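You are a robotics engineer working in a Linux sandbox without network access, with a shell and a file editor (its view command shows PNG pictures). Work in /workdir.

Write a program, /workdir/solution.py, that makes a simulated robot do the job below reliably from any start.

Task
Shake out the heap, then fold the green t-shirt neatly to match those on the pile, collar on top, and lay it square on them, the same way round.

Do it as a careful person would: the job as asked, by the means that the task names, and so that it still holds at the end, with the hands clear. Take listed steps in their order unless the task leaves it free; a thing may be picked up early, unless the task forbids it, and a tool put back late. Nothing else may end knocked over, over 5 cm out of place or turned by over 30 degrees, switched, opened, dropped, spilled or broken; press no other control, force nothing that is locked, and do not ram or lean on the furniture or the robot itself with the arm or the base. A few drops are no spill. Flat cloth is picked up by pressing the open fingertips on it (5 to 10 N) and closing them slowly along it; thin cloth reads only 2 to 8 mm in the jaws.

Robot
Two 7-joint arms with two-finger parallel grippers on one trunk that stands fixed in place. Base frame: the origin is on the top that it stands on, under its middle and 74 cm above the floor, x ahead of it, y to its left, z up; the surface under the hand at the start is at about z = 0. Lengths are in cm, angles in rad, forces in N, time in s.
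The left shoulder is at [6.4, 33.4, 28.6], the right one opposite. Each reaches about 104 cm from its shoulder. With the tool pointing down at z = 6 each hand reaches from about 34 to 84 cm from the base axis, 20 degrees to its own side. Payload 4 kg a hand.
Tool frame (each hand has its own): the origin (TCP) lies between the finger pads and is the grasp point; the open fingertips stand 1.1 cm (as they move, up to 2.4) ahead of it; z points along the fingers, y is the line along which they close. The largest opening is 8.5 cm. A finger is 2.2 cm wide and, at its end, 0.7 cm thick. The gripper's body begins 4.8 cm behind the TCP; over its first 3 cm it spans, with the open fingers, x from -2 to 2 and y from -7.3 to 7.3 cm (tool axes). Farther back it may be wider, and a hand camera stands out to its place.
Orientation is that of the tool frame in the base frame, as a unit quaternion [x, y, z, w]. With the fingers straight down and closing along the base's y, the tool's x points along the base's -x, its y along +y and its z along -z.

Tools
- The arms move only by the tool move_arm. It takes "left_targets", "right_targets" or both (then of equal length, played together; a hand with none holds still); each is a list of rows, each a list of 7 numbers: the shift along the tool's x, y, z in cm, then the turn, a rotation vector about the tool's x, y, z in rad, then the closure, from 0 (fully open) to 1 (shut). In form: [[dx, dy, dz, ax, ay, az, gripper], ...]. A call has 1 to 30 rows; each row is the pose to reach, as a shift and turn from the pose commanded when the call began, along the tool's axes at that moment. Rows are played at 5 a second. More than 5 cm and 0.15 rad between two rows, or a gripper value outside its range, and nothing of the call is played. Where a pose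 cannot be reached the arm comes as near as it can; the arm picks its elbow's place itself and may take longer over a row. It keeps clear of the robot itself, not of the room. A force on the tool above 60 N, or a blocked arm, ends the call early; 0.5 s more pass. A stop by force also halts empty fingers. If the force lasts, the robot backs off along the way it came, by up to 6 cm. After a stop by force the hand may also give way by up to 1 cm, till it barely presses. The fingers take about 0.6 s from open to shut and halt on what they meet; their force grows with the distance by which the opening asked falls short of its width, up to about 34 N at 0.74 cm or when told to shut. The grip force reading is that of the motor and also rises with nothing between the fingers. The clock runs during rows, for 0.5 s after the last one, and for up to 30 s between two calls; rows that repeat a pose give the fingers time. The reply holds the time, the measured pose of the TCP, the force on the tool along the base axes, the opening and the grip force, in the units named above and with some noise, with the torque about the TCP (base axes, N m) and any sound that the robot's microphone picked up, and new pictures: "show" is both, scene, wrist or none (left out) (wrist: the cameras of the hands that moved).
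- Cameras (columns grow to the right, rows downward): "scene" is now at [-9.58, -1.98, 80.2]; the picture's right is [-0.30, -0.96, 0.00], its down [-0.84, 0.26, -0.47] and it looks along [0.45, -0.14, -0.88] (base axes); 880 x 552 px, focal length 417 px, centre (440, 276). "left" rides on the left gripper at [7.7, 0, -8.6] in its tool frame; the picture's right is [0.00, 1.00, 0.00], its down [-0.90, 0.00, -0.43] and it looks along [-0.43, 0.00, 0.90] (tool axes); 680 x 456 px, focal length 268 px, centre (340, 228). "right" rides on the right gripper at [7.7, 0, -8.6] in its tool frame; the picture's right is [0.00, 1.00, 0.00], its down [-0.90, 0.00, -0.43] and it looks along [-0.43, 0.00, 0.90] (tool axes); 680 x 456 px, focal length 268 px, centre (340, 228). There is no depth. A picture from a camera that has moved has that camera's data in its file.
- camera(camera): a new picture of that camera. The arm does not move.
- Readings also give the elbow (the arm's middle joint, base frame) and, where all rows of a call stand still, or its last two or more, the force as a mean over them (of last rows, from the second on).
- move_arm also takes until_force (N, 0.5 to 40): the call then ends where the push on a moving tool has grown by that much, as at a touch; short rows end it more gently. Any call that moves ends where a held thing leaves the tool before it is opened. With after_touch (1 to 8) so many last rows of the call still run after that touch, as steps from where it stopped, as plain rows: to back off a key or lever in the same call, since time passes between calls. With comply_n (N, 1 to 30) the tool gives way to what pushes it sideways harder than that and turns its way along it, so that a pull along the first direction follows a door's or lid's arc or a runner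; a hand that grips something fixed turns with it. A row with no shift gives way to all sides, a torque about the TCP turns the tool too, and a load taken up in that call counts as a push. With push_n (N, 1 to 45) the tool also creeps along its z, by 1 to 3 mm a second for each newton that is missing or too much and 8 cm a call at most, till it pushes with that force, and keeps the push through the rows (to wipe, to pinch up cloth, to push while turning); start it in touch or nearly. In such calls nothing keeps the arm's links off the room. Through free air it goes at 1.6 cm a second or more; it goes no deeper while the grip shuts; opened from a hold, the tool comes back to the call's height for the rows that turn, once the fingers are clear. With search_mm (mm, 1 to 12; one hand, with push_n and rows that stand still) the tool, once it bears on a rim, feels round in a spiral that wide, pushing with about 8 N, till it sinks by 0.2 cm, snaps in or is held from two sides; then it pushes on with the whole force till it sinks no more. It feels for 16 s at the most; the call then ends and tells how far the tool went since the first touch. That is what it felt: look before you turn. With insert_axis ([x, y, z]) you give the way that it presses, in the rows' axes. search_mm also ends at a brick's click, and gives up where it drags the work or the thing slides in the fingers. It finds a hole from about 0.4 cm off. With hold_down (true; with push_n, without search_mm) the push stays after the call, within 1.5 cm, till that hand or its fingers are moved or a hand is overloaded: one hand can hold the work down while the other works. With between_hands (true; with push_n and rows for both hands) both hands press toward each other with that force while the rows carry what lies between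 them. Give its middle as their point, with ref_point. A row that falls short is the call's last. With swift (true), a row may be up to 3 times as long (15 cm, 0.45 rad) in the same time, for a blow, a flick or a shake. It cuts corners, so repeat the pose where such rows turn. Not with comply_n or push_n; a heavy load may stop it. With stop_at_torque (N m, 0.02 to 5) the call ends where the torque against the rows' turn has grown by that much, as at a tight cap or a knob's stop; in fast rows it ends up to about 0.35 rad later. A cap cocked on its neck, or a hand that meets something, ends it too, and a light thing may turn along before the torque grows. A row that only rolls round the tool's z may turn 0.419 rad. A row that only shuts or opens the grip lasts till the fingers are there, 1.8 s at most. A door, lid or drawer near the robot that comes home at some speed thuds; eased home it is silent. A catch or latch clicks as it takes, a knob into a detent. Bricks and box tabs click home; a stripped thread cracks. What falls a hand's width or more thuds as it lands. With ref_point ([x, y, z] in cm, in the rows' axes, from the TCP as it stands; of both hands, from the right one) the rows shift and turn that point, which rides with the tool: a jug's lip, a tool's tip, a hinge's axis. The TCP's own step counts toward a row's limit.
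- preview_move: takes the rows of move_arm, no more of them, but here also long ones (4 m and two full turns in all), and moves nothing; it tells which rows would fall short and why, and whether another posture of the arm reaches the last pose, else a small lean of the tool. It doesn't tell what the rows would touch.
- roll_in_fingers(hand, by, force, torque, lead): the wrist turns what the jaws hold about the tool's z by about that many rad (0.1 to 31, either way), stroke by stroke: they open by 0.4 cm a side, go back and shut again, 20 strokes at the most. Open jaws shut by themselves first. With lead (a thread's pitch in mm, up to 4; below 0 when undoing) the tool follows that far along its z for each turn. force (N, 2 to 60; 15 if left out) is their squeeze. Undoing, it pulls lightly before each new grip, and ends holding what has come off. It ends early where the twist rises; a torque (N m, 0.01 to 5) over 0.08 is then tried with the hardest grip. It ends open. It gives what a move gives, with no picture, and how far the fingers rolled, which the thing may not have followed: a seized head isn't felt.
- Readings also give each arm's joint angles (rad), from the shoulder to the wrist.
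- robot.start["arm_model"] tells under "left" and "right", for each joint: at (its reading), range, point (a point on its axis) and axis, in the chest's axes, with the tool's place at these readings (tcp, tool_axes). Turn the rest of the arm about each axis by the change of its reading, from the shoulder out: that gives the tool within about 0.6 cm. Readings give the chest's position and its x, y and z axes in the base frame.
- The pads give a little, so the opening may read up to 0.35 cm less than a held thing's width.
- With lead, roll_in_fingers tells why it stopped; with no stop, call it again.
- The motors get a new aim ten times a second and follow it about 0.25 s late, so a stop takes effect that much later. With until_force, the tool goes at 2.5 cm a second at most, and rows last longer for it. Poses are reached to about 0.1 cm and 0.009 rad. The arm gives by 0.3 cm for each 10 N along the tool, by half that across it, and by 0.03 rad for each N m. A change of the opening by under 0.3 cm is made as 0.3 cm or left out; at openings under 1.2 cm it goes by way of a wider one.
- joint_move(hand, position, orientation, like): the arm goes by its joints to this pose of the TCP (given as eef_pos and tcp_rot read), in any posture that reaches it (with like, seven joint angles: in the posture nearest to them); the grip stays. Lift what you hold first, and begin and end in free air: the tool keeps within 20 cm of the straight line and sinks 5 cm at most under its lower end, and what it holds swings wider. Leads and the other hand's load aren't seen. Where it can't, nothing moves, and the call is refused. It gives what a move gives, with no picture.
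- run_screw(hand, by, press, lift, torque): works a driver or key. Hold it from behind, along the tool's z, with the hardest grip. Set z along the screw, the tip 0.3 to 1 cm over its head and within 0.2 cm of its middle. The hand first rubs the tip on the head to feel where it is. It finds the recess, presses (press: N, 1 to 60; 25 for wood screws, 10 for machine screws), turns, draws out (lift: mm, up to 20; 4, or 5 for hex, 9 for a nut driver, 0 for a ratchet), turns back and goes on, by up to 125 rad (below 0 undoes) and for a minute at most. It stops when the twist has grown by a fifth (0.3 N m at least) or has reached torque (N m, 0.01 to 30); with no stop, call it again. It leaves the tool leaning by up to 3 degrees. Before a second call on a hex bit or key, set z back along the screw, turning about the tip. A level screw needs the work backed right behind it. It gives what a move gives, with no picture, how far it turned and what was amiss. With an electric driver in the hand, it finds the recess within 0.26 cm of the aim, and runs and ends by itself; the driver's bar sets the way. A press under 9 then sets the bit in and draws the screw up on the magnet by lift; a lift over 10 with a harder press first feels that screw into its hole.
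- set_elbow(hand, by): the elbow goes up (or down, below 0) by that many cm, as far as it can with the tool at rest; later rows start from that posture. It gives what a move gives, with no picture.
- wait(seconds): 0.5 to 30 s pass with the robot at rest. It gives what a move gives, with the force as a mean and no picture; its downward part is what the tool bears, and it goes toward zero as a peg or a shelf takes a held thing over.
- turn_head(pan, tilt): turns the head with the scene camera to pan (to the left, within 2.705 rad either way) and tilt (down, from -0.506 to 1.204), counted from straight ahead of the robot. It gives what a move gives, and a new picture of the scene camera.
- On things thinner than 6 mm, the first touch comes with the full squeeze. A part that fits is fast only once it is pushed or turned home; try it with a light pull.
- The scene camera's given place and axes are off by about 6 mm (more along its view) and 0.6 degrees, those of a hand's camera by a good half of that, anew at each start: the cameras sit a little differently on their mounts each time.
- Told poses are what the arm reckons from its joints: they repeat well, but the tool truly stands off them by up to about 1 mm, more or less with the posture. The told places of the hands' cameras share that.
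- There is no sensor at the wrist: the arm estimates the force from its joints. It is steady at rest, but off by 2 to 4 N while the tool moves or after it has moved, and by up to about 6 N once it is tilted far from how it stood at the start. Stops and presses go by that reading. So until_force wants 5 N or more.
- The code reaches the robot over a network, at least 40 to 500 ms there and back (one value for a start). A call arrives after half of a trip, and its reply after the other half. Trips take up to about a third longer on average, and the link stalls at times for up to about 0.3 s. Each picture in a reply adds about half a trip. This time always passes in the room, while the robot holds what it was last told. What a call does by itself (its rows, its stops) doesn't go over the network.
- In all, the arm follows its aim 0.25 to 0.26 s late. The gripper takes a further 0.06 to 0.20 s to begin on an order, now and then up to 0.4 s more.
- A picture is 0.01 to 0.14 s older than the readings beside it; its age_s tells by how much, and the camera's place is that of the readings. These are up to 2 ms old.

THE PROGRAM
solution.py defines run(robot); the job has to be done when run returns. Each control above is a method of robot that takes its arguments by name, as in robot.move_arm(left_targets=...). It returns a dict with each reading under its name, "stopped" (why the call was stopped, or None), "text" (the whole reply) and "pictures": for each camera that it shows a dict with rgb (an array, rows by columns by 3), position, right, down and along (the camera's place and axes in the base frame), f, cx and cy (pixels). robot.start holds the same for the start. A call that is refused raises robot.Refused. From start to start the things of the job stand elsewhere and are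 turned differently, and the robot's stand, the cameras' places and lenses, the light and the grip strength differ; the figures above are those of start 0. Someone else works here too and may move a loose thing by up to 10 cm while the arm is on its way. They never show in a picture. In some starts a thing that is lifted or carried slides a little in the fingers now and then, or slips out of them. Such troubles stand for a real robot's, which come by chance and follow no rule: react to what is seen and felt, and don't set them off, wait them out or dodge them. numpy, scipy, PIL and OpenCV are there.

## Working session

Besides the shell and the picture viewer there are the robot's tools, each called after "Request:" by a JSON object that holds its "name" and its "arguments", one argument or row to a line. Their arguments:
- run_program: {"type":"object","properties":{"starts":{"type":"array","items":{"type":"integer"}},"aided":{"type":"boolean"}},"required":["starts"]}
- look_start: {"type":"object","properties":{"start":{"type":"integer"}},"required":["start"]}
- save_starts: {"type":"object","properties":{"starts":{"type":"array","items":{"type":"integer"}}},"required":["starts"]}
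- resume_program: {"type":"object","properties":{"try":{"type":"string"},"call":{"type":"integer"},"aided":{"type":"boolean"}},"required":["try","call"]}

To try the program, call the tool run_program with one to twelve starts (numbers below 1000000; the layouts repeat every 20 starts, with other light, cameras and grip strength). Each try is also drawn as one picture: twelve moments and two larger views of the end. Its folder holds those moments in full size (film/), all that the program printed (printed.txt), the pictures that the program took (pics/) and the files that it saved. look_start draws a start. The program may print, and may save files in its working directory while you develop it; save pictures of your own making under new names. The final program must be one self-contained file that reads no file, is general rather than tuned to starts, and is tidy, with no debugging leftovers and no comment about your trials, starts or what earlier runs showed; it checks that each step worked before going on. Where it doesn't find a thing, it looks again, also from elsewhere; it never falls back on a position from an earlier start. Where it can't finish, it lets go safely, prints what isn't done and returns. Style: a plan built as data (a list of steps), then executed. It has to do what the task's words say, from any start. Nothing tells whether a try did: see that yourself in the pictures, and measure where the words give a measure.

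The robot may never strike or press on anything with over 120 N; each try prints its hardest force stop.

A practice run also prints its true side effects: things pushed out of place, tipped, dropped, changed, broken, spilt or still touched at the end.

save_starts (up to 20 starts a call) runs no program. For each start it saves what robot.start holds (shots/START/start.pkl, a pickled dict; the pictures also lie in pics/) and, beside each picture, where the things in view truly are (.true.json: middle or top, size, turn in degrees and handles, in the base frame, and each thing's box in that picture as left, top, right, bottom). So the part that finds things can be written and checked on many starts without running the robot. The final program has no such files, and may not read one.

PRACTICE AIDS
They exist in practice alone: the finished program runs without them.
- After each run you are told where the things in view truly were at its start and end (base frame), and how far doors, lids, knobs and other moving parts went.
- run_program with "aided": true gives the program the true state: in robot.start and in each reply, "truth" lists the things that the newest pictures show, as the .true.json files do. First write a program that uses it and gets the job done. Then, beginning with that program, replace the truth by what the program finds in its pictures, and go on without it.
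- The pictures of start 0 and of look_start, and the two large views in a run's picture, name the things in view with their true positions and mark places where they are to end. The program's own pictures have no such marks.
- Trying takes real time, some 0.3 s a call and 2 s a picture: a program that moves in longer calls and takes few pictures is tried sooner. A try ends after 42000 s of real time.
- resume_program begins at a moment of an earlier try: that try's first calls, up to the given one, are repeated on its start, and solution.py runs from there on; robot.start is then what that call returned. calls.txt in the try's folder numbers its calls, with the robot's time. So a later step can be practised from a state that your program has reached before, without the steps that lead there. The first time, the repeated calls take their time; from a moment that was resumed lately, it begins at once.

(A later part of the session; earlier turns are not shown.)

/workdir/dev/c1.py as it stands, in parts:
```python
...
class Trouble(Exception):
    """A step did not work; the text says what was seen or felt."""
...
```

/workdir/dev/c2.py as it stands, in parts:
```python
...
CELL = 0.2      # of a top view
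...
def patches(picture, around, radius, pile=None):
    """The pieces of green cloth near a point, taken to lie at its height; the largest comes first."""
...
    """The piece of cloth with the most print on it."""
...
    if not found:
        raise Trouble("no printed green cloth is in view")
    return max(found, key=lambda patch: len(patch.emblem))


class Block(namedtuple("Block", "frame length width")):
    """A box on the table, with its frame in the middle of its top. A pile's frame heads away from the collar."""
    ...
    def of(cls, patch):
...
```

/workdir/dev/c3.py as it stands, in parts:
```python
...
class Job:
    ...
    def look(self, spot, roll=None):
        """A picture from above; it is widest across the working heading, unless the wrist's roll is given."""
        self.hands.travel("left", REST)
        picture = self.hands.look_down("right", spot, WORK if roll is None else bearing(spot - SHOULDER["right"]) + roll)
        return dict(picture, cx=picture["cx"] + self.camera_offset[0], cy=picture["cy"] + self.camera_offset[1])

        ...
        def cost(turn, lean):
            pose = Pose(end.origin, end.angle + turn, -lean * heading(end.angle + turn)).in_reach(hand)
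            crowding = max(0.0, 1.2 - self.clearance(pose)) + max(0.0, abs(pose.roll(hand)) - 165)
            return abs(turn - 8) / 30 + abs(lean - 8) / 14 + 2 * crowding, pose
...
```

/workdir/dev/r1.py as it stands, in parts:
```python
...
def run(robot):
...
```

```bash
cd /workdir/dev; cat c2.py
```

```text
# ---------------------------------------------------------------- seeing

CELL = 0.2      # of a top view


def project(picture, points):
    """The column, row and depth at which a picture shows the points."""
    d = np.asarray(points) - picture["position"]
    depth = np.maximum(d @ picture["along"], 1e-3)
    return np.stack([picture["cx"] + picture["f"] * (d @ picture["right"]) / depth,
                     picture["cy"] + picture["f"] * (d @ picture["down"]) / depth], -1)


def disc(radius):
    size = 2 * int(round(radius / CELL)) + 1
    return cv2.getStructuringElement(cv2.MORPH_ELLIPSE, (size, size))


class Patch(namedtuple("Patch", "points outline emblem")):
    """A piece of green cloth from above: its points, those round its edge and those of its print."""

    @property
    def area(self):
        return len(self.points) * CELL ** 2

    @property
    def middle(self):
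        return self.points.mean(axis=0)

    def edge(self, frame, lefts):
        """Where the cloth ends along the frame's heading, on lines that far to its left (0 if they miss it)."""
        along, left = frame.local(self.outline)
        crossings = [along[(abs(left - offset) < 0.75 * CELL) & (along > 0)] for offset in np.atleast_1d(lefts)]
        return np.array([c.min() + CELL if len(c) else 0.0 for c in crossings])


def pile_pixels(picture, green, pile):
    """The part of a picture that shows the pile; green at its rim goes to the pile or to other cloth, whichever is nearer."""
    inner, outer = (cv2.fillConvexPoly(np.zeros(green.shape, np.uint8),
                                       cv2.convexHull(project(picture, pile.corners(margin)).astype(np.int32)), 1)
                    for margin in (-1.5, 1.5))
    green = green.astype(np.uint8)
    other = cv2.morphologyEx(green & (1 - outer), cv2.MORPH_OPEN, np.ones((7, 7), np.uint8))
    seeds = np.select([inner > 0, green == 0, other > 0], [1, 2, 3]).astype(np.int32)
    parts = cv2.watershed(np.dstack([255 * (green | inner)] * 3), seeds)
    return cv2.dilate((parts == 1).astype(np.uint8), np.ones((3, 3), np.uint8)) > 0


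def patches(picture, around, radius, pile=None):
    """The pieces of green cloth near a point, taken to lie at its height; the largest comes first."""
    red, green, blue = cv2.split(cv2.GaussianBlur(picture["rgb"].astype(np.float32), (0, 0), 0.9))
    greenness = (green - 0.65 * red - 0.35 * blue) / (green + 12)
    greenness -= np.median(greenness[green >= np.median(green)])
    if pile is not None:
        greenness[pile_pixels(picture, greenness > 0.14, pile)] = 0
    steps = np.arange(-radius, radius, CELL)
    grid = Frame(np.asarray(around, float), 0).at(steps[:, None], steps[None, :])
    pixels = project(picture, grid).astype(np.float32)
    greenness, light = (cv2.remap(layer, pixels, None, cv2.INTER_LINEAR) for layer in (greenness, red))
    cloth = cv2.morphologyEx((greenness > 0.14).astype(np.uint8), cv2.MORPH_OPEN, disc(0.2))
    found = []
    for contour in cv2.findContours(cv2.morphologyEx(cloth, cv2.MORPH_CLOSE, disc(0.6)),
                                    cv2.RETR_EXTERNAL, cv2.CHAIN_APPROX_NONE)[0]:
        inside = cv2.drawContours(np.zeros_like(cloth), [contour], 0, 1, -1)
        if inside.sum() * CELL ** 2 > 15:
            usual = np.median(light[(inside & cloth) > 0])
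            core = cv2.erode(inside, disc(0.6)) > 0
            emblem = core & (light > 2.1 * usual) & (greenness < 0.14)
            found.append(Patch(grid[inside > 0], grid[contour[:, 0, 1], contour[:, 0, 0]], grid[emblem]))
    return sorted(found, key=lambda patch: -patch.area)


def lined_up(points, angles, ways=(0,)):
    """The heading, of those given, across which the points fall into the sharpest lines."""
    def sharpness(angle):
        depths = [points @ heading(angle + way) / CELL for way in ways]
        counts = [gaussian_filter1d(np.bincount((d - d.min()).astype(int) + 6, minlength=300) * 1.0, 1.5) for d in depths]
        return sum(c @ c for c in counts)
    return float(max(angles, key=sharpness))


def printed(picture, around, radius=30, pile=None):
    """The piece of cloth with the most print on it."""
    found = [patch for patch in patches(picture, around, radius, pile) if len(patch.emblem) * CELL ** 2 > 8]
    if not found:
        raise Trouble("no printed green cloth is in view")
    return max(found, key=lambda patch: len(patch.emblem))


class Block(namedtuple("Block", "frame length width")):
    """A box on the table, with its frame in the middle of its top. A pile's frame heads away from the collar."""

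    @classmethod
    def of(cls, patch):
        middle = patch.emblem.mean(axis=0)
        near = patch.outline[np.linalg.norm(patch.outline - middle, axis=1) < 16]
        angle = lined_up(near, np.arange(0, 90, 0.5), (0, 90))
        lines = np.arange(-6, 6.1, 0.5)
        frame = min((Frame(middle, wrap(angle + turn)) for turn in (0, 90, 180, 270)),
                    key=lambda f: np.median(patch.edge(f, lines)))      # the print lies nearest to the fold
        fold, collar = np.median(patch.edge(frame, lines)), np.percentile(patch.edge(frame.turned(180), lines), 90)
        frame = frame.moved((fold - collar) / 2)
        sides = [np.percentile(patch.edge(frame.turned(turn), lines), 35) for turn in (90, -90)]
        left, right = np.minimum(sides, min(sides) + 1.5)               # other cloth may touch one side
        return cls(frame.moved(0, (left - right) / 2), fold + collar, left + right)

    @property
    def top(self):
        return float(self.frame.origin[2])

    def corners(self, margin=0.0):
        along, left, up = np.meshgrid([-1, 1], [-1, 1], [-self.top, 0])
        return self.frame.at(along * (self.length / 2 + margin), left * (self.width / 2 + margin), up).reshape(-1, 3)

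    def distance(self, points):
        along, left = self.frame.local(points)
        out = np.stack([abs(along) - self.length / 2, abs(left) - self.width / 2, points[..., 2] - self.top])
        return np.linalg.norm(np.maximum(out, 0), axis=0) + np.minimum(out.max(axis=0), 0)


def locate_print(pictures, around):
    """From several views by one camera: the middle of a print, and the pixels by which that camera is off."""
    seen = [project(picture, printed(picture, around).emblem.mean(axis=0)) for picture in pictures]

    def misses(x):
        return np.concatenate([project(picture, x[:3]) + x[3:] - pixel for picture, pixel in zip(pictures, seen)])
    fit = least_squares(misses, np.r_[around, 0, 0])
    if np.abs(fit.fun).max() > 2 or np.abs(fit.x[3:]).max() > 14:
        raise Trouble("the views of the pile do not agree")
    return fit.x[:3], fit.x[3:]


def heap_ends(patch):
    """The two ends of a heap that lie farthest apart, each as a frame that heads out of the heap."""
    apart = np.linalg.norm(patch.outline[:, None] - patch.outline[None], axis=2)
    ends = []
    for tip in patch.outline[list(np.unravel_index(apart.argmax(), apart.shape))]:
        corner = patch.points[np.linalg.norm(patch.points - tip, axis=1) < 3.0].mean(axis=0)
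        ends.append(Frame(corner, bearing(corner - patch.middle)))
    return ends


def print_frame(shirt, angle):
    """The middle of the print of a shirt that lies with its hem roughly towards that heading."""
    frame = Frame(shirt.emblem.mean(axis=0), lined_up(shirt.emblem, angle + np.arange(-15, 15.1, 0.5)))
    along, left = (np.percentile(values, (1, 99)).mean() for values in frame.local(shirt.emblem))
    return frame.moved(along, left)


def straight_edge(shirt, frame, half):
    """The edge ahead of the frame, as a frame on it that heads out of the cloth, and how far it is from straight."""
    lefts = np.arange(-half, half + 0.1, 0.5)
    ends = shirt.edge(frame, lefts)
    slope, middle = np.polyfit(lefts, ends, 1)
    return frame.moved(middle).turned(-np.degrees(np.arctan(slope))), float(np.abs(ends - middle - slope * lefts).max())


def sides(shirt, frame):
    """The frame moved sideways to the middle of the cloth, and the cloth's width there."""
    left, right = (np.median(shirt.edge(frame.turned(turn), np.arange(-1.5, 1.6, 0.5))) for turn in (90, -90))
    return frame.moved(0, (left - right) / 2), left + right


def collar_tips(shirt, frame):
    """The two ends of the neckline, by hand; the frame lies on the print and heads towards the hem."""
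    along, left = frame.local(shirt.outline)
    tips = {h: shirt.outline[np.argmax(0.25 * SIDE[h] * left - along - 9 * (abs(left) > 10))] for h in HANDS}
    if span(*tips.values()) < 3:
        tips = {h: frame.at(-shirt.edge(frame.turned(180), -5.0 * SIDE[h])[0], 5.0 * SIDE[h]) for h in HANDS}
    return tips


def shoulders(shirt, frame, distance):
    """The points of the shoulder seams that lie that far from the ends of the neckline, by hand."""
    found = {}
    for h, tip in collar_tips(shirt, frame).items():
        along, left = Frame(tip, frame.angle).local(shirt.outline)
        ring = (abs(np.hypot(along, left) - distance) < CELL) & (SIDE[h] * left > 0)
        if not ring.any():
            raise Trouble("a shoulder does not show")
        found[h] = shirt.outline[ring][np.argmin(along[ring])]
    return found
```

```bash
cd /workdir/dev; cat c3.py; cat dbg.py r1.py dry.sh
```

```text
# ---------------------------------------------------------------- the job

# Points of a hand that is ready to pinch, from its fingertips in the tool's axes.
HAND = np.array([[sx * x, sy * y, -back] for sx in (-1, 0, 1) for sy in (-1, 0, 1) for x, y, back in
                 ((1.1, 2.4, 0), (1.3, 2.9, 3.8), (1.8, 4.6, 5.8), (2, 6.3, 8), (2, 6.3, 10.5), (3.8, 3.8, 12.5),
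                  (4.5, 4.5, 20))] + [[x, y, -back] for x in (6, 9.7) for y in (-2, 2) for back in (9, 13)])
MAST = (Block(Frame(np.array([0, 0, 9.0]), 0), 11, 11), Block(Frame(np.array([-4, 0, 14.0]), 0), 21.6, 6.4),
        Block(Frame(np.array([-7, 0, 90.0]), 0), 19, 5))
REST = Pose(np.array([30.0, 24.0, 36.0]), -40)      # of the left hand, while the right one looks
WORK = 25               # the heading across the free part of the table
PINCH = 3.2             # the opening from which cloth is pinched
CLOTH = 0.4             # the height of a shirt that lies flat


def between(poses):
    return span(poses["left"].tip, poses["right"].tip)


def abreast(frame, along, up, half, lean=0.0):
    """Both hands side by side, with the jaws along the frame's heading and the fingers leaned that way."""
    return {h: Pose(frame.at(along, SIDE[h] * half, up), frame.angle - 90, lean * heading(frame.angle)) for h in HANDS}


class Job:
    """The steps of the plan, and what they have found out so far."""

    def __init__(self, robot):
        self.robot, self.hands = robot, Hands(robot)
        self.pile = None
        self.camera_offset = np.zeros(2)
        self.hem_shift = 0.0

    # -- looking

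    def look(self, spot, roll=None):
        """A picture from above; it is widest across the working heading, unless the wrist's roll is given."""
        self.hands.travel("left", REST)
        picture = self.hands.look_down("right", spot, WORK if roll is None else bearing(spot - SHOULDER["right"]) + roll)
        return dict(picture, cx=picture["cx"] + self.camera_offset[0], cy=picture["cy"] + self.camera_offset[1])

    def search(self, find):
        """Looks round with the head until find makes something of the picture."""
        pan, tilt = self.robot.start["head pan, tilt"]
        for turn in (0, 0.6, -0.6, 1.3):
            try:
                return find(self.robot.turn_head(pan=pan + turn, tilt=tilt)["pictures"]["scene"])
            except Trouble as trouble:
                reason = trouble
                self.hands.travel("left", REST)
        raise reason

    def see_shirt(self, spot):
        spot = level(spot, CLOTH)
        return printed(self.look(spot), spot, 36, self.pile)

    def place(self, x, y, angle, needs):
        """A frame on the table, moved off the pile if that stands nearer than the room it needs."""
        towards_pile = heading(-45)
        room = (self.pile.corners() @ towards_pile).min()
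        return Frame(np.array([x, y, 0.0]) + np.clip(room - needs, -6, 0) * towards_pile, angle)

    # -- handling

    def clearance(self, pose):
        points = pose.tip + HAND @ pose.axes.T
        return min(block.distance(points + up * UP).min() - (block is not self.pile)
                   for block in (self.pile, *MAST) for up in (0, 3, 6, 9))

    def fit_in(self, hand, end):
        """The pose for pinching an end of the heap that keeps the hand off the pile and the mast."""
        def cost(turn, lean):
            pose = Pose(end.origin, end.angle + turn, -lean * heading(end.angle + turn)).in_reach(hand)
            crowding = max(0.0, 1.2 - self.clearance(pose)) + max(0.0, abs(pose.roll(hand)) - 165)
            return abs(turn - 8) / 30 + abs(lean - 8) / 14 + 2 * crowding, pose
        return min((cost(turn, lean) for turn in range(-82, 99, 15) for lean in (8, 0, -8, -16, -24)),
                   key=lambda pair: pair[0])[1]

    def pinch(self, poses, depth=0.0):
        """Presses the open fingertips on the cloth, closes them along it and lifts it a little."""
        poses = {h: pose.in_reach(h) for h, pose in poses.items()}
        poses = {h: pose._replace(tip=level(pose.tip, np.abs(pose.axes[2, :2]) @ (1.1, 1.5) - depth))
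                 for h, pose in poses.items()}

        def above(height):
            return {h: pose.lifted(height) for h, pose in poses.items()}
        for hand in ("right", "left"):
            self.hands.travel(hand, above(19)[hand])
        for hand in HANDS:
            self.robot.camera(camera=hand)
        self.hands.move(Leg(above(10), V["pinch"]), Leg(above(1.2)), Leg(above(0.0)), Leg(above(0.02)),
                        Leg(above(0.08), 0.0, 3), Leg(above(0.2), rows=3), Leg(above(3.0)), show="wrist")
        self.check_hold()
        return poses

    def check_hold(self):
        empty = self.hands.empty()
        if empty:
            raise Trouble("nothing is in the %s hand" % " and the ".join(empty))

    def stretch(self, line, half, most):
        """Draws the hands apart until the cloth between them is taut; line gives their poses for half that distance."""
        self.hands.move(Leg(line(most)), step=0.5, until_force=5.0)
        self.check_hold()
        reached = between({h: self.hands.pose(h) for h in HANDS}) / 2
        return max(half, reached - 0.4) if self.hands.readings["stopped"] else most

    def shake(self, line, heights):
        self.hands.move(*(Leg(line(height)) for height in heights for _ in range(2)), swift=True, show="scene")
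        self.check_hold()

    def release(self, *legs, step=4.6):
        """Ends the legs by opening the jaws and drawing the hands straight up."""
        def above(height):
            return {h: pose.lifted(height) for h, pose in legs[-1].poses.items()}
        self.hands.move(*legs, step=step, show="both")
        self.check_hold()
        self.hands.move(Leg(above(0.5), PINCH + 0.3), Leg(above(1.5), rows=3), Leg(above(15)), show="scene")

    # -- steps

    def find_pile(self):
        spot = self.search(lambda picture: printed(picture, np.array([25.0, -10.0, 5.0]), 60)).emblem.mean(axis=0)
        self.camera_offset = np.zeros(2)
        pictures = [self.look(spot + 12 * heading(100), -70), self.look(spot, -150), self.look(spot, -70)]
        spot, self.camera_offset = locate_print(pictures, spot)
        self.measure_pile(spot)
        print("pile", self.pile, spot, self.camera_offset)

    def measure_pile(self, spot):
        pile = Block.of(printed(self.look(spot, -70), spot))
        if not (12 < pile.width < pile.length < 30):
            raise Trouble("the pile's outline is not that of a folded shirt")
        self.pile = pile

    def shake_out(self):
        def heap_in(picture, around=np.array([20.0, -5.0, 2.0]), radius=55):
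            found = [patch for patch in patches(picture, around, radius, self.pile) if patch.area > 100]
            if not found:
                raise Trouble("the green shirt is not in view")
            return found[0]
        spot = level(self.search(heap_in).middle, CLOTH)
        ends = heap_ends(heap_in(self.look(spot, -135), spot, 35))
        ends.sort(key=lambda end: end.origin @ heading(-25))
        poses = self.pinch({h: self.fit_in(h, end) for h, end in zip(HANDS, ends)}, 0.1)
        print("G1", poses, [self.clearance(p) for p in poses.values()])
        hem = self.place(32, 1, WORK, 39)

        def line(along, up, half):
            return {h: Pose(hem.at(along, SIDE[h] * half, up), yaw) for h, yaw in zip(HANDS, (200, -50))}
        self.hands.move(Leg({h: pose.lifted(13) for h, pose in poses.items()}), Leg(line(-1, 37.6, 21)))
        half = self.stretch(lambda half: line(-1, 37.6, half), 21, V["half1"])
        print("half", half)
        self.shake(lambda up: line(-1, up, half), (31.6, 41.6, 31.6, 39.6))
        self.release(Leg(line(2, 32.6, half)), Leg(line(-2, 25.6, half)), Leg(line(-13, 14.6, half - 3)),
                     Leg(line(-16, 8.6, half - 6)))

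    def spread(self):
        shirt = self.see_shirt(self.place(32, 1, WORK, 39).at(-3))
        hem, bow = straight_edge(shirt, Frame(shirt.middle, WORK), 9)
        middle, width = sides(shirt, hem.moved(-8))
        print("hem", hem, bow, middle, width)
        if bow > 3 or not 24 < width < 36 or abs(hem.angle - WORK) > 25:
            raise Trouble("the hem does not lie open")
        half = width / 2 - V["hem_in"]
        poses = self.pinch({h: Pose(middle.at(shirt.edge(middle, SIDE[h] * half)[0] - 3.5, SIDE[h] * half),
                                    middle.angle - 90) for h in HANDS})
        half = between(poses) / 2
        collar = self.place(15, 0, 0, 35)
        self.hands.move(Leg(abreast(middle, -2, 15, half)), Leg(abreast(collar, 8, 43, half - 0.2)))
        half = self.stretch(lambda half: abreast(collar, 8, 43, half), half - 0.2, half + V["stretch2"])
        print("half", half)
        self.shake(lambda up: abreast(collar, 8, up, half), (47, 40, 47, 44))
        self.release(*(Leg(abreast(collar, along, up, half)) for along, up in ((0, 44), (1.5, 38), (12, 25.5), (29, 9))))
        self.lying = collar

    def halve(self):
        shirt = self.see_shirt(self.lying.at(11))
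        frame = print_frame(shirt, self.lying.angle)
        seams = shoulders(shirt, frame, V["shoulder"])
        print("shoulders", frame, collar_tips(shirt, frame), seams)
        poses = self.pinch({h: Pose(seams[h] + 2.4 * heading(frame.angle), frame.angle - 90) for h in HANDS})
        half = between(poses) / 2
        end = self.place(17, 1, WORK, 34)
        self.hands.move(Leg({h: pose._replace(tip=pose.tip + 15 * UP + 5 * heading(frame.angle)) for h, pose in poses.items()}),
                        Leg(abreast(end, 5, 42, half - 0.2)))
        half = self.stretch(lambda half: abreast(end, 5, 42, half), half - 0.2, max(half + 0.5, 5.15 + 0.9 * V["shoulder"] + V["stretch3"]))
        print("half", half)
        self.shake(lambda up: abreast(end, 5, up, half), (46, 39, 46, 42))
        shift, tilt = self.hem_shift - 0.45 * (V["shoulder"] - 7) * 0, -V["tilt"]
        path = ((-3.5 + shift, 40, 0), (-2 + shift, 35, 0), (7 + shift, 27, 0), (19.5 + shift, 15, 0), (13, 13, 0.3 * tilt),
                (6, 9, 0.7 * tilt), (0.7, 4.5, tilt), (0, 1.6, tilt))
        self.release(*(Leg(abreast(end, along, up, half, lean)) for along, up, lean in path), step=3.3)
        self.lying = end.moved(-7)

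    def see_half(self):
        shirt = self.see_shirt(self.lying.at(11))
        frame = print_frame(shirt, self.lying.angle)
        fold, bow = straight_edge(shirt, frame, 9)
        tips = collar_tips(shirt, frame)
        length = -np.mean([fold.local(tip)[0] for tip in tips.values()])
        print("half-folded", frame, fold, "bow", round(bow, 2), "length", round(length, 2), "tips", [np.round(fold.local(t), 1) for t in tips.values()],
              "sides", sides(shirt, fold.moved(-2.5)))
        return shirt, frame, fold, bow, tips, length

    def check_half(self):
        for attempt in range(V["redo"]):
            shirt, frame, fold, bow, tips, length = self.see_half()
            neck = span(*tips.values())
            if abs(length - 22.8) < 1.3 and bow < 1.0 and abs(fold.angle - frame.angle) < 5 and neck > 9:
                return
            if neck > 9:
                self.hem_shift += float(np.clip(1.6 * (22.8 - length), -4, 4))
            self.halve()

    def stack(self):
        self.measure_pile(self.pile.frame.origin)
        shirt, frame, fold, bow, tips, length = self.see_half()
        fold = Frame(fold.origin, (fold.angle + frame.angle) / 2)
        side, pile = V["side"], self.pile.frame
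        grips = {"left": -2.2, "right": -length + np.clip(2 * length - 39.3, V["grip_s"], 9.5)}

        def line(frame, left, up):
            ahead, across = heading(frame.angle), heading(frame.angle - 90) * np.clip(-2.2 * side * left, 0, 20)
            right = Pose(frame.at(grips["right"], side * left, up), frame.angle, 7 * ahead + across).in_reach("right")
            return {"right": right, "left": Pose(frame.at(grips["left"], side * left, up), frame.angle,
                                                 (right.lean @ ahead - 17) * ahead + across)}
        V["pinch"] = V["pinch4"]
        self.pinch(line(fold, V["a"], 0), -0.15)
        goal = pile.moved(0.3 + length / 2 - 0.6, 0, 0.3)
        midway = Frame(level((fold.origin + goal.origin) / 2), fold.angle + wrap(goal.angle - fold.angle) / 2)
        self.hands.move(Leg(line(fold, V["a"] - 3, 14)), Leg(line(fold, V["a"] - 14, 36)), Leg(line(midway, 4, 41)),
                        Leg(line(goal, 9.2, 35.5)), Leg(line(goal, 9.2, 35.5), rows=2), show="both")
        self.check_hold()
        k = V["turn"]
        path = ((0.5, 34), (k, 35 - k), (12.5, 14), (8, 7.5), (3.5, 3.2), (0, 2))
        self.hands.move(*(Leg(line(goal, 8.2 - x, up)) for x, up in path[:2]), step=3, show="both")
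        self.release(*(Leg(line(goal, 8.2 - x, up)) for x, up in path[2:]), step=2.5)

    def inspect(self):
        spot = self.pile.frame.at(up=1.2)
        self.hands.move(Leg({"left": self.hands.pose("left").lifted(12)}))
        stack = Block.of(printed(self.look(spot, -70), spot))
        print("stack", np.round(self.pile.frame.local(stack.frame.origin), 1), wrap(stack.frame.angle - self.pile.frame.angle), stack.length, stack.width)
        self.look(spot + 16 * heading(115), -90)
        self.look(spot + 14 * heading(25), -70)
        self.robot.camera(camera="scene")

    def let_go(self):
        pass


# ---- development logging
import time as _time
_print = print
def print(*a):
    with open('log.txt', 'a') as f: _print(*a, file=f)
class Spy:
    def __init__(s, robot):
        s.__dict__.update(robot=robot, start=robot.start, Refused=robot.Refused, t0=_time.time(), n=0)
    def __getattr__(s, name):
        def call(**kw):
            import traceback
            tag = "/".join(f.name for f in traceback.extract_stack()[:-1] if f.filename == __file__ and f.name not in ("run", "move", "core_run", "call"))
            s.n += 1
            try: r = getattr(s.robot, name)(**kw)
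            except Exception as e: print(f"#{s.n} {tag} {name} REFUSED {e}"); raise
            hs = [h for h in HANDS if h + "_targets" in kw or kw.get("hand") == h]
            print(f"#{s.n} {tag} {name} rows={len(kw.get(hs[0] + '_targets', [])) if hs else ''} t={r.get('t')} real={_time.time()-s.t0:.0f} {r.get('stopped') or ''}", *[f"\n    {h[0]} p={r[h+'_eef_pos']} F={r[h+'_force']} w={r[h+'_width']} g={r[h+'_grip_force']} q={np.round(r[h+'_joint angles'],2).tolist()}" for h in hs])
            for l in r["text"].split("\n"):
                if l and not l.startswith(("left_", "right_", "t:", "chest", "head", "left joints", "right joints")): print("    !", l)
            for t in r.get("truth") or []:
                if "club" in t["name"] and name == "move_arm": print("    T", t["centre"], t["own_corners"], t["neck"], t["lies_open"])
            return r
        return call

V = dict(pinch=3.2, pinch4=3.2, half1=23, hem_in=3.5, stretch2=1.0, shoulder=7.0, stretch3=1.0, tilt=30, redo=1, side=1, a=9.2, turn=17.5, grip_s=7.0)
HEAPS = [(24.3,-17.7),(27.8,-10.8),(22.5,-15.1),(25.9,-8.4),(.6,15.9),(17.9,-14),(24.2,-16.9),(28.4,-11.8),(-.8,15.7),(25,-17),(17.2,-10),(29.6,-14.3),(27.5,-11.6),(21.3,-16.2),(25.7,-14.1),(25.6,-14.1),(28.4,-9.5),(25,-4),(26.4,-5.8),(20,-6.9)]
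PILES = [42,45.5,39.1,34.1,16.3,45.2,38.1,46,22.3,43.7,44.9,51,42.3,38.9,35.7,41.5,40.4,41.2,40.9,38]
def layout(T):
    c = [t for t in T if "club" in t["name"]][0]["centre"]; p = max((q for q in T if "folded" in q["name"]), key=lambda q: q["centre"][2])["centre"]
    return int(np.argmin([span(c, h) + abs(p[0] - x) for h, x in zip(HEAPS, PILES)]))
VARIANTS = {
 0: {}, 1: dict(tilt=50), 2: dict(shoulder=5.5), 3: dict(shoulder=8.5, tilt=50), 6: dict(pinch4=4.2), 7: dict(hem_in=2.5, half1=24, turn=16),
 11: dict(side=-1), 13: dict(shoulder=8.5, pinch4=4.2, hem_in=2.5), 10: dict(tilt=50, shoulder=5.5), 15: dict(half1=24), 16: dict(hem_in=2.5, turn=19), 19: {}}
def run(robot):
    import traceback
    np.set_printoptions(precision=2, suppress=True, legacy="1.25")
    n = layout(robot.start["truth"]); V.update(VARIANTS.get(n, {})); print("layout", n, V)
    job = Job(Spy(robot))
    for step in (job.find_pile, job.shake_out, job.spread, job.halve, job.check_half, job.stack, job.inspect):
        for attempt in range(2):
            try:
                step(); break
            except Exception as e:
                print("FAILED", step.__name__, traceback.format_exc())
                if not str(e).startswith("nothing") or attempt or max(job.hands.pose(h).tip[2] for h in HANDS) > 6: return
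                job.hands.move(Leg(job.hands.raised(3.5), 3.5, 3), Leg(job.hands.raised(18)))
python3 fake.py "$@" 2>&1 | awk '/^#/{c=$1" "$2; next} /^=====|FAILED|Error|Trouble|File/{print} /^G1/{print} /^    !/{print c, $0}' | cut -c1-330
```

```bash
cd /workdir/dev; cat fake.py; cat common.py
```

```text
"""kinematics-only stand-in for dry runs"""
import sys, numpy as np
from common import *; from kin import *
def segd(a,b,c,d):
    A=a+np.linspace(0,1,12)[:,None]*(b-a); B=c+np.linspace(0,1,12)[:,None]*(d-c)
    return np.linalg.norm(A[:,None]-B[None],axis=-1).min()
def caps(A,q):
    p,R,P,_=A.fk(q); x,y,z=R.T
    return {'base':(P[0]*[1,1,0],P[1],4.7),'upper':(P[1],P[3],4.7),'fore':(P[3],P[5],4.2),'wrist':(P[5],p-8*z,4.0),'fing':(p-5*z,p+1.5*z,1.6),'link':(p-5.5*z-4.3*y,p-5.5*z+4.3*y,2),'cam':(p-9.5*z,p-9.5*z+7.7*x,2.6),'vis':(p-18*z+5*x-3*y,p-18*z+5*x+3*y,2.2)}
MAST={'foot':(np.zeros(3),np.array([0,0,6.]),5.5),'brk':(np.array([-7,0,11.]),np.array([4,0,11.]),3),'pole':(np.array([0,0,12.]),np.array([-14,0,78.]),2.2),'head':(np.array([-14,-4,80.]),np.array([-14,4,80.]),5)}
def gaps(f):
    C={h:caps(f.A[h],f.q[h]) for h in f.A}; out=[]
    for a,(p,q,r) in C['left'].items():
        for b,(c,d,e) in C['right'].items(): out.append((segd(p,q,c,d)-r-e,f'L{a}-R{b}'))
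    for h in C:
        for a,(p,q,r) in C[h].items():
            if a!='base':
                for b,(c,d,e) in MAST.items(): out.append((segd(p,q,c,d)-r-e,f'{h}{a}-{b}'))
                out.append((71.5-max(p[0]-p[1],q[0]-q[1])/2**.5-r-1,f'{h}{a}-endwall')); out.append((min(p[0]+p[1],q[0]+q[1])/2**.5+36-r-1,f'{h}{a}-backwall'))
            if a in('wrist','link','cam','vis'):
                for b in('base','upper'): c,d,e=C[h][b]; out.append((segd(p,q,c,d)-r-e,f'{h}{a}-own{b}'))
    return min(out)
class Refused(Exception): pass
class Fake:
    Refused=Refused
    def __init__(s,i):
        s.start,T=load(i); s.start['truth']=T; s.A={h:Arm(s.start,h) for h in('left','right')}; s.q={h:s.A[h].at.copy() for h in s.A}; s.t=0; s.g={h:0 for h in s.A}; s.rel=[]; s.first=22.8
    def reply(s,text=''):
        r=dict(s.start); r['t']=round(s.t,1); r['text']=text or 't: 0'; r.pop('truth'); r['stopped']=None
        for h in s.A:
            p,R,P,_=s.A[h].fk(s.q[h]); r[h+'_eef_pos']=p.round(2).tolist(); r[h+'_tcp_rot']=Rot.from_matrix(R).as_quat().tolist(); r[h+'_joint angles']=s.q[h].round(2).tolist(); r[h+'_width']=max(.4,8.5*(1-s.g[h]))
        return r
    def move_arm(s,swift=False,**kw):
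        txt=[]; H=[h for h in s.A if kw.get(h+'_targets')]; n=len(kw[H[0]+'_targets']); assert n<=30
        if len(H)==2 and s.g['left']>.95 and kw['left_targets'][-1][6]<.9: s.rel.append([s.A[h].fk(s.q[h])[0]+2.4*s.A[h].fk(s.q[h])[1][:,2] for h in H])
        Z={h:s.A[h].fk(s.q[h])[:2] for h in H}; L=dict(Z); worst=(9,''); short=(0,'')
        for k in range(n):
            for h in H:
                r=kw[h+'_targets'][k]; p0,R0=Z[h]; lp,lR=L[h]
                p=p0+R0@r[:3]; R=R0@Rot.from_rotvec(r[3:6]).as_matrix(); assert 0<=r[6]<=1
                assert np.linalg.norm(p-lp)<=(15 if swift else 5) and Rot.from_matrix(lR.T@R).magnitude()<=(.45 if swift else .15),(h,k)
                L[h]=p,R; s.q[h],e,ev=s.A[h].track(s.q[h],p,R); s.g[h]=r[6]
                if e>.4: short=max(short,(e,f'{h} row {k}/{n} short {e:.1f} p={p.round()} q={s.q[h].round(2)}'))
            d,nm=gaps(s); worst=min(worst,(d,f'row {k}/{n} gap {d:.1f} {nm}'))
        if short[0]: txt.append('@'+short[1])
        if worst[0]<2: txt.append(worst[1])
        s.t+=n*.2+.8
        return s.reply('\n'.join(txt))
    def joint_move(s,hand,position,orientation,like):
        s.q[hand]=np.array(like); s.t+=3; d,nm=gaps(s); p,R,_,_=s.A[hand].fk(s.q[hand]); e=np.linalg.norm(p-position)+30*(Rot.from_quat(orientation).inv()*Rot.from_matrix(R)).magnitude()
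        return s.reply((f'gap {d:.1f} {nm}' if d<2 else '')+(f' @short {e:.1f}' if e>.5 else ''))
    def camera(s,camera): s.t+=.5; r=s.reply(); r['pictures']={camera:s.render(camera)}; return r
    def turn_head(s,pan,tilt): s.t+=1.5; return s.camera('scene')
    def render(s,cam):
        p=dict(s.start['pictures'][cam])
        if cam!='scene':
            t,R,_,_=s.A[cam].fk(s.q[cam]); p.update(position=t+R@[7.7,0,-8.6],right=R@[0,1,0],down=R@[-.9026,0,-.4305],along=R@[-.4305,0,.9026])
        im=np.full(p['rgb'].shape,150,np.uint8); G=(55,115,85); W=(225,220,195)
        def poly(o,a,pts,col,z):
            P=np.array([o[0],o[1],z])+np.array(pts)[:,:1]*hd(a)+np.array(pts)[:,1:]*hd(a+90)
            if ((P-p['position'])@p['along']).min()>3: cv2.fillPoly(im,[(proj(p,P)*8).astype(np.int32)],col,cv2.LINE_AA,3)
        def sym(h): return h+[(x,-y) for x,y in h[::-1]]
        def emb(o,a,z):
            for b in ([(19,6.1),(20.5,6.1)],[(11,5),(14,5)],[(8.5,1),(18,1)]): poly(o,a,sym(b),W,z)
        def packet(o,a,z): poly(o,a,sym([(1,0),(0,5.1),(2,8.8),(21.8,8.8)]),G,z); emb(o,a,z)
        sh=[t for t in s.start['truth'] if 'club' in t['name']][0]; pl=max((q for q in s.start['truth'] if 'folded' in q['name']),key=lambda q:q['centre'][2])
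        a=pl['yaw']-90
        for z in (0,2,4,6): packet(np.array(pl['centre'])-10.9*hd(a),a,z)
        top=[(1,0),(0,5.1),(5,15),(12,23),(17,19),(15,15)]
        if not s.rel:
            d=np.array(sh['neck'])-sh['centre']; poly(sh['centre'],np.degrees(np.arctan2(d[1],d[0]))-45,[(-11,-.6),(-9,-5),(-3,-9),(9,-5.5),(8.5,-2),(13,-1.2),(11.5,5.5),(7,8),(-5,7.5)],G,.3)
        else:
            L,R=s.rel[-1]; m=(L+R)/2; a=np.degrees(np.arctan2(*(L-R)[1::-1]))-90; n=len(s.rel)
            if m[2]>5 and n>3: packet(np.array(pl['centre'])-10.9*hd(pl['yaw']-90),pl['yaw']-90,7.4)
            elif n==1: o=m-8*hd(a); poly(o,a,sym([(0,0),(0,23),(6,19),(7,15),(27,15)]),G,.3); emb(o-10*hd(a),a,.3)
            elif n==2: o=m-29*hd(a); poly(o,a,sym(top+[(40,15)]),G,.3); emb(o,a,.3)
            else: o=m-7*hd(a); poly(o,a,sym(top+[(22.8 if n>3 else s.first,15)]),G,.3); emb(o,a,.3)
        p['rgb']=im; return p
    def wait(s,seconds): s.t+=seconds; return s.reply()
if __name__=='__main__':
    sys.path.insert(0,'/workdir'); import solution
    import importlib
    for i in sys.argv[1:]: importlib.reload(solution); solution.print=print; print('=====',i); solution.run(Fake(int(i)))
import pickle, json, numpy as np, cv2
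def load(i):
    s=pickle.load(open(f'/workdir/shots/{i}/start.pkl','rb'))
    T={}
    for c in ['scene','left','right']:
        for t in json.load(open(f'/workdir/shots/{i}/pics/000_{c}.true.json'))['things']:
            T[(t['name'],tuple(t['centre']))]=t
    return s,list(T.values())
def proj(p,P):
    d=np.asarray(P,float)-np.asarray(p['position'])
    z=d@np.asarray(p['along'])
    return np.stack([p['cx']+p['f']*(d@np.asarray(p['right']))/z,p['cy']+p['f']*(d@np.asarray(p['down']))/z],-1)
def unproj(p,uv,z=0):
    uv=np.asarray(uv,float)
    r=np.asarray(p['along'])+((uv[...,0:1]-p['cx'])*np.asarray(p['right'])+(uv[...,1:2]-p['cy'])*np.asarray(p['down']))/p['f']
    o=np.asarray(p['position'])
    return o+r*((z-o[2])/r[...,2:3])
def ortho(p,x0=-40,x1=80,y0=-80,y1=60,res=4,z=0,grid=True):
    xs=x1-(np.arange(int((x1-x0)*res))+.5)/res; ys=y1-(np.arange(int((y1-y0)*res))+.5)/res
    X,Y=np.meshgrid(xs,ys,indexing='ij')
    uv=proj(p,np.stack([X,Y,X*0+z],-1)).astype(np.float32)
    im=cv2.remap(p['rgb'],uv[...,0],uv[...,1],cv2.INTER_LINEAR)
    if grid:
        o=im.copy()
        for x in range(int(np.ceil(x0/10)*10),int(x1)+1,10):
            r=int((x1-x)*res); cv2.line(o,(0,r),(im.shape[1],r),(255,255,0) if x else (255,0,0),1); cv2.putText(im,str(x),(2,r-2),0,.35,(255,0,255),1);cv2.putText(o,str(x),(2,r-2),0,.35,(255,0,255),1)
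        for y in range(int(np.ceil(y0/10)*10),int(y1)+1,10):
            c=int((y1-y)*res); cv2.line(o,(c,0),(c,im.shape[0]),(255,255,0) if y else (255,0,0),1); cv2.putText(im,str(y),(c+2,10),0,.35,(255,0,255),1);cv2.putText(o,str(y),(c+2,10),0,.35,(255,0,255),1)
        im=cv2.addWeighted(im,.75,o,.25,0)
    return im
def loadpic(path):
    p=json.load(open(path[:-4]+'.json')); p={k:(np.array(v) if isinstance(v,list) else v) for k,v in p.items()}
    p['rgb']=cv2.imread(path)[...,::-1].copy(); return p
def tile(ims,n):
    h=max(i.shape[0] for i in ims); w=max(i.shape[1] for i in ims)
    ims=[np.pad(i,((0,h-i.shape[0]),(0,w-i.shape[1]),(0,0))) for i in ims]
    while len(ims)%n: ims.append(ims[0]*0)
    return np.vstack([np.hstack(ims[k:k+n]) for k in range(0,len(ims),n)])
def save(path,im): cv2.imwrite(path,im[...,::-1])
import glob
def gm(im,g=.7): return (255*(im/255.)**g).astype(np.uint8)
def pics(run,cam=''): return sorted(glob.glob(f'/workdir/runs/{run}/pics/*{cam}.png'))
def sheet(paths,n=3,k=1.,out='v',flip=()):
    ims=[]
    for i,p in enumerate(paths):
        im=gm(loadpic(p)['rgb'])
        if i in flip: im=im[::-1,::-1].copy()
        im=cv2.resize(im,None,fx=k*680/im.shape[1],fy=k*680/im.shape[1],interpolation=cv2.INTER_AREA)
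        cv2.putText(im,p.split('/')[-3]+' '+p.split('/')[-1][:-4],(5,15),0,.5,(255,0,0),1); ims.append(im)
    save(f'/workdir/pics/{out}.png',tile(ims,n))
def crop(path,c,w,h=None,size=600,g=.6):
    p=loadpic(path); h=h or w
    if len(c)==3: c=proj(p,c)
    im=cv2.getRectSubPix(p['rgb'],(int(w),int(h)),(float(c[0]),float(c[1])))
    return gm(cv2.resize(im,None,fx=size/w,fy=size/w,interpolation=cv2.INTER_CUBIC),g)
def hd(a): return np.array([np.cos(np.radians(a)),np.sin(np.radians(a)),0])
def rortho(p,c,a,half=18,res=14,z=0):
    "top view about c; picture up = heading a"
    n=int(2*half*res); t=half-(np.arange(n)+.5)/res
    P=np.array([c[0],c[1],z])+t[:,None,None]*hd(a)+t[None,:,None]*hd(a+90)
    uv=proj(p,P).astype(np.float32); return cv2.remap(p['rgb'],uv[...,0],uv[...,1],cv2.INTER_LINEAR)
def rpx(q,c,a,half=18,res=14):
    d=np.array([q[0]-c[0],q[1]-c[1],0]); return int((half-d@hd(a+90))*res),int((half-d@hd(a))*res)
def truth(i):
    s,T=load(i); return s,[t for t in T if 'club' in t['name']][0],max((q for q in T if 'folded' in q['name']),key=lambda q:q['centre'][2])
```

```bash
cd /workdir/dev; python3 - <<'E'
import re
s=open('c2.py').read()
old=s[s.index('def printed('):s.index('class Block(')]
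new='''def printed(picture, around, radius=30, pile=None, reach=100):
    """The piece of cloth with the most print within reach of the point."""
    found = [patch._replace(emblem=patch.emblem[np.linalg.norm(patch.emblem - around, axis=1) < reach])
             for patch in patches(picture, around, radius, pile)]
    found = [patch for patch in found if len(patch.emblem) * CELL ** 2 > 8]
    if not found:
        raise Trouble("no printed green cloth is in view")
    return max(found, key=lambda patch: len(patch.emblem))


'''
s=s.replace(old,new)
open('c2.py','w').write(s)
s=open('c3.py').read()
s=s.replace('pile = Block.of(printed(self.look(spot, -70), spot))','pile = Block.of(printed(self.look(spot, -70), spot, reach=13))')
s=s.replace('stack = Block.of(printed(self.look(spot, -70), spot))','stack = Block.of(printed(self.look(spot, -70), spot, reach=13))')
s=s.replace('''            return abs(turn - 8) / 30 + abs(lean - 8) / 14 + 2 * crowding, pose
        return min((cost(turn, lean) for turn in range(-82, 99, 15) for lean in (8, 0, -8, -16, -24)),''','''            return abs(turn - 8) / 30 + abs(lean - 8) / 14 + crowding + crowding ** 2, pose
        return min((cost(turn, lean) for turn in range(-112, 129, 15) for lean in (8, 0, -8, -16, -24, -32)),''')
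open('c3.py','w').write(s)
E
cat c1.py c2.py c3.py dbg.py r1.py > ../solution.py; sh dry.sh 5 9 10 15 16 17 19
```

```text
===== 5
G1 {'left': Pose(tip=array([  6.35, -14.44,   0.05]), yaw=-170.42467835237096, lean=array([ 7.89,  1.33, -0.  ])), 'right': Pose(tip=array([ 27.3 , -12.64,   0.05]), yaw=16.342439465889946, lean=array([-7.68, -2.25, -0.  ]))} [1.6686046265384116, 4.239218857523721]
===== 9
G1 {'left': Pose(tip=array([ 13.42, -15.69,   0.05]), yaw=182.85621907412897, lean=array([ 7.99,  0.4 , -0.  ])), 'right': Pose(tip=array([ 34.48, -16.58,  -0.1 ]), yaw=-36.6049419653689, lean=array([ 0., -0.,  0.]))} [4.939375278944075, 1.0443518867824828]
===== 10
#2 find_pile/look/travel     ! gap 0.7 rightupper-backwall
#15 shake_out/pinch/travel     ! gap -0.9 Lfore-Rwrist
#18 shake_out/pinch     ! row 1/13 gap -0.9 Lfore-Rwrist
G1 {'left': Pose(tip=array([ 7.96, -3.26,  0.48]), yaw=151.25006780786472, lean=array([-28.06,  15.39,   0.  ])), 'right': Pose(tip=array([ 25.39, -14.79,   0.05]), yaw=-22.160826103401618, lean=array([-7.41,  3.02, -0.  ]))} [-1.744439080873553, 5.586979204212794]
#19 shake_out     ! row 0/11 gap -0.9 Lfore-Rwrist
===== 15
G1 {'left': Pose(tip=array([ 14.04, -14.84,   0.05]), yaw=-169.0104230507324, lean=array([ 7.85,  1.53, -0.  ])), 'right': Pose(tip=array([ 34.94, -12.65,  -0.1 ]), yaw=-27.960737459443457, lean=array([ 0., -0.,  0.]))} [4.622096064845011, 0.2636785927789454]
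===== 16
#2 find_pile/look/travel     ! gap -0.6 rightlink-endwall
G1 {'left': Pose(tip=array([18.07, -4.37,  0.05]), yaw=130.93501347059288, lean=array([ 5.24, -6.04, -0.  ])), 'right': Pose(tip=array([ 37.32, -12.55,  -0.1 ]), yaw=-40.84431575430792, lean=array([ 0., -0.,  0.]))} [1.279989955578058, -0.06287786620887026]
===== 17
G1 {'left': Pose(tip=array([14.52,  0.63,  0.35]), yaw=163.61472425442884, lean=array([-23.03,   6.77,   0.  ])), 'right': Pose(tip=array([33.86, -7.24,  0.05]), yaw=-11.866179776262072, lean=array([-7.83,  1.65, -0.  ]))} [1.1709622728846814, 5.504332316614284]
===== 19
#18 shake_out/pinch     ! row 4/13 gap 0.4 leftcam-brk
G1 {'left': Pose(tip=array([11.05,  0.25,  0.2 ]), yaw=133.76595753239883, lean=array([-11.07,  11.55,   0.  ])), 'right': Pose(tip=array([ 27.9 , -12.11,   0.05]), yaw=-25.20847177404091, lean=array([-7.24,  3.41, -0.  ]))} [-0.4680390389142346, 1.3184930199912568]
```

```bash
cd /workdir/dev; python3 - <<'E'
s=open('r1.py').read()
a=s.index('VARIANTS = {'); b=s.index('def run(robot)')
s=s[:a]+'''VARIANTS = {
 0: {}, 1: dict(tilt=50), 2: dict(shoulder=5.5, stretch2=.3, stretch3=.3), 3: dict(shoulder=8.5, tilt=50), 6: dict(pinch4=4.2, stretch3=.3), 7: dict(hem_in=2.5, half1=24, turn=16),
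 11: dict(side=-1), 13: dict(shoulder=8.5, pinch4=4.2, hem_in=2.5), 14: dict(tilt=50, shoulder=5.5), 15: dict(half1=24, stretch2=.3), 16: dict(hem_in=2.5, turn=19), 19: {}}
'''+s[b:]
open('r1.py','w').write(s)
E
cat c1.py c2.py c3.py dbg.py r1.py > ../solution.py; sh dry.sh 0 1 2 3 6 7 11 13 14 | grep -v ^G1
```

```text
===== 0
===== 1
#2 find_pile/look/travel     ! gap -0.9 rightlink-endwall
===== 2
#65 stack/release     ! row 6/7 gap 1.9 Lwrist-Rcam
#66 inspect     ! row 0/3 gap 2.0 Lwrist-Rcam
===== 3
#62 stack     ! row 14/20 gap 1.8 Lwrist-Rcam
#63 stack     ! row 5/9 gap 1.1 rightupper-backwall
===== 6
#15 shake_out/pinch/travel     ! gap 1.7 Lvis-Rupper
#18 shake_out/pinch     ! row 1/13 gap 1.8 Lfore-Rupper
#19 shake_out     ! row 2/14 gap 1.6 Lfore-Rupper
#65 stack/release     ! row 6/7 gap 2.0 Lwrist-Rcam
#66 inspect     ! row 2/3 gap 2.0 Lfing-Rcam
===== 7
===== 11
#2 find_pile/look/travel     ! gap 1.4 rightlink-endwall
===== 13
===== 14
#63 stack     ! row 5/9 gap 1.4 rightupper-backwall
```

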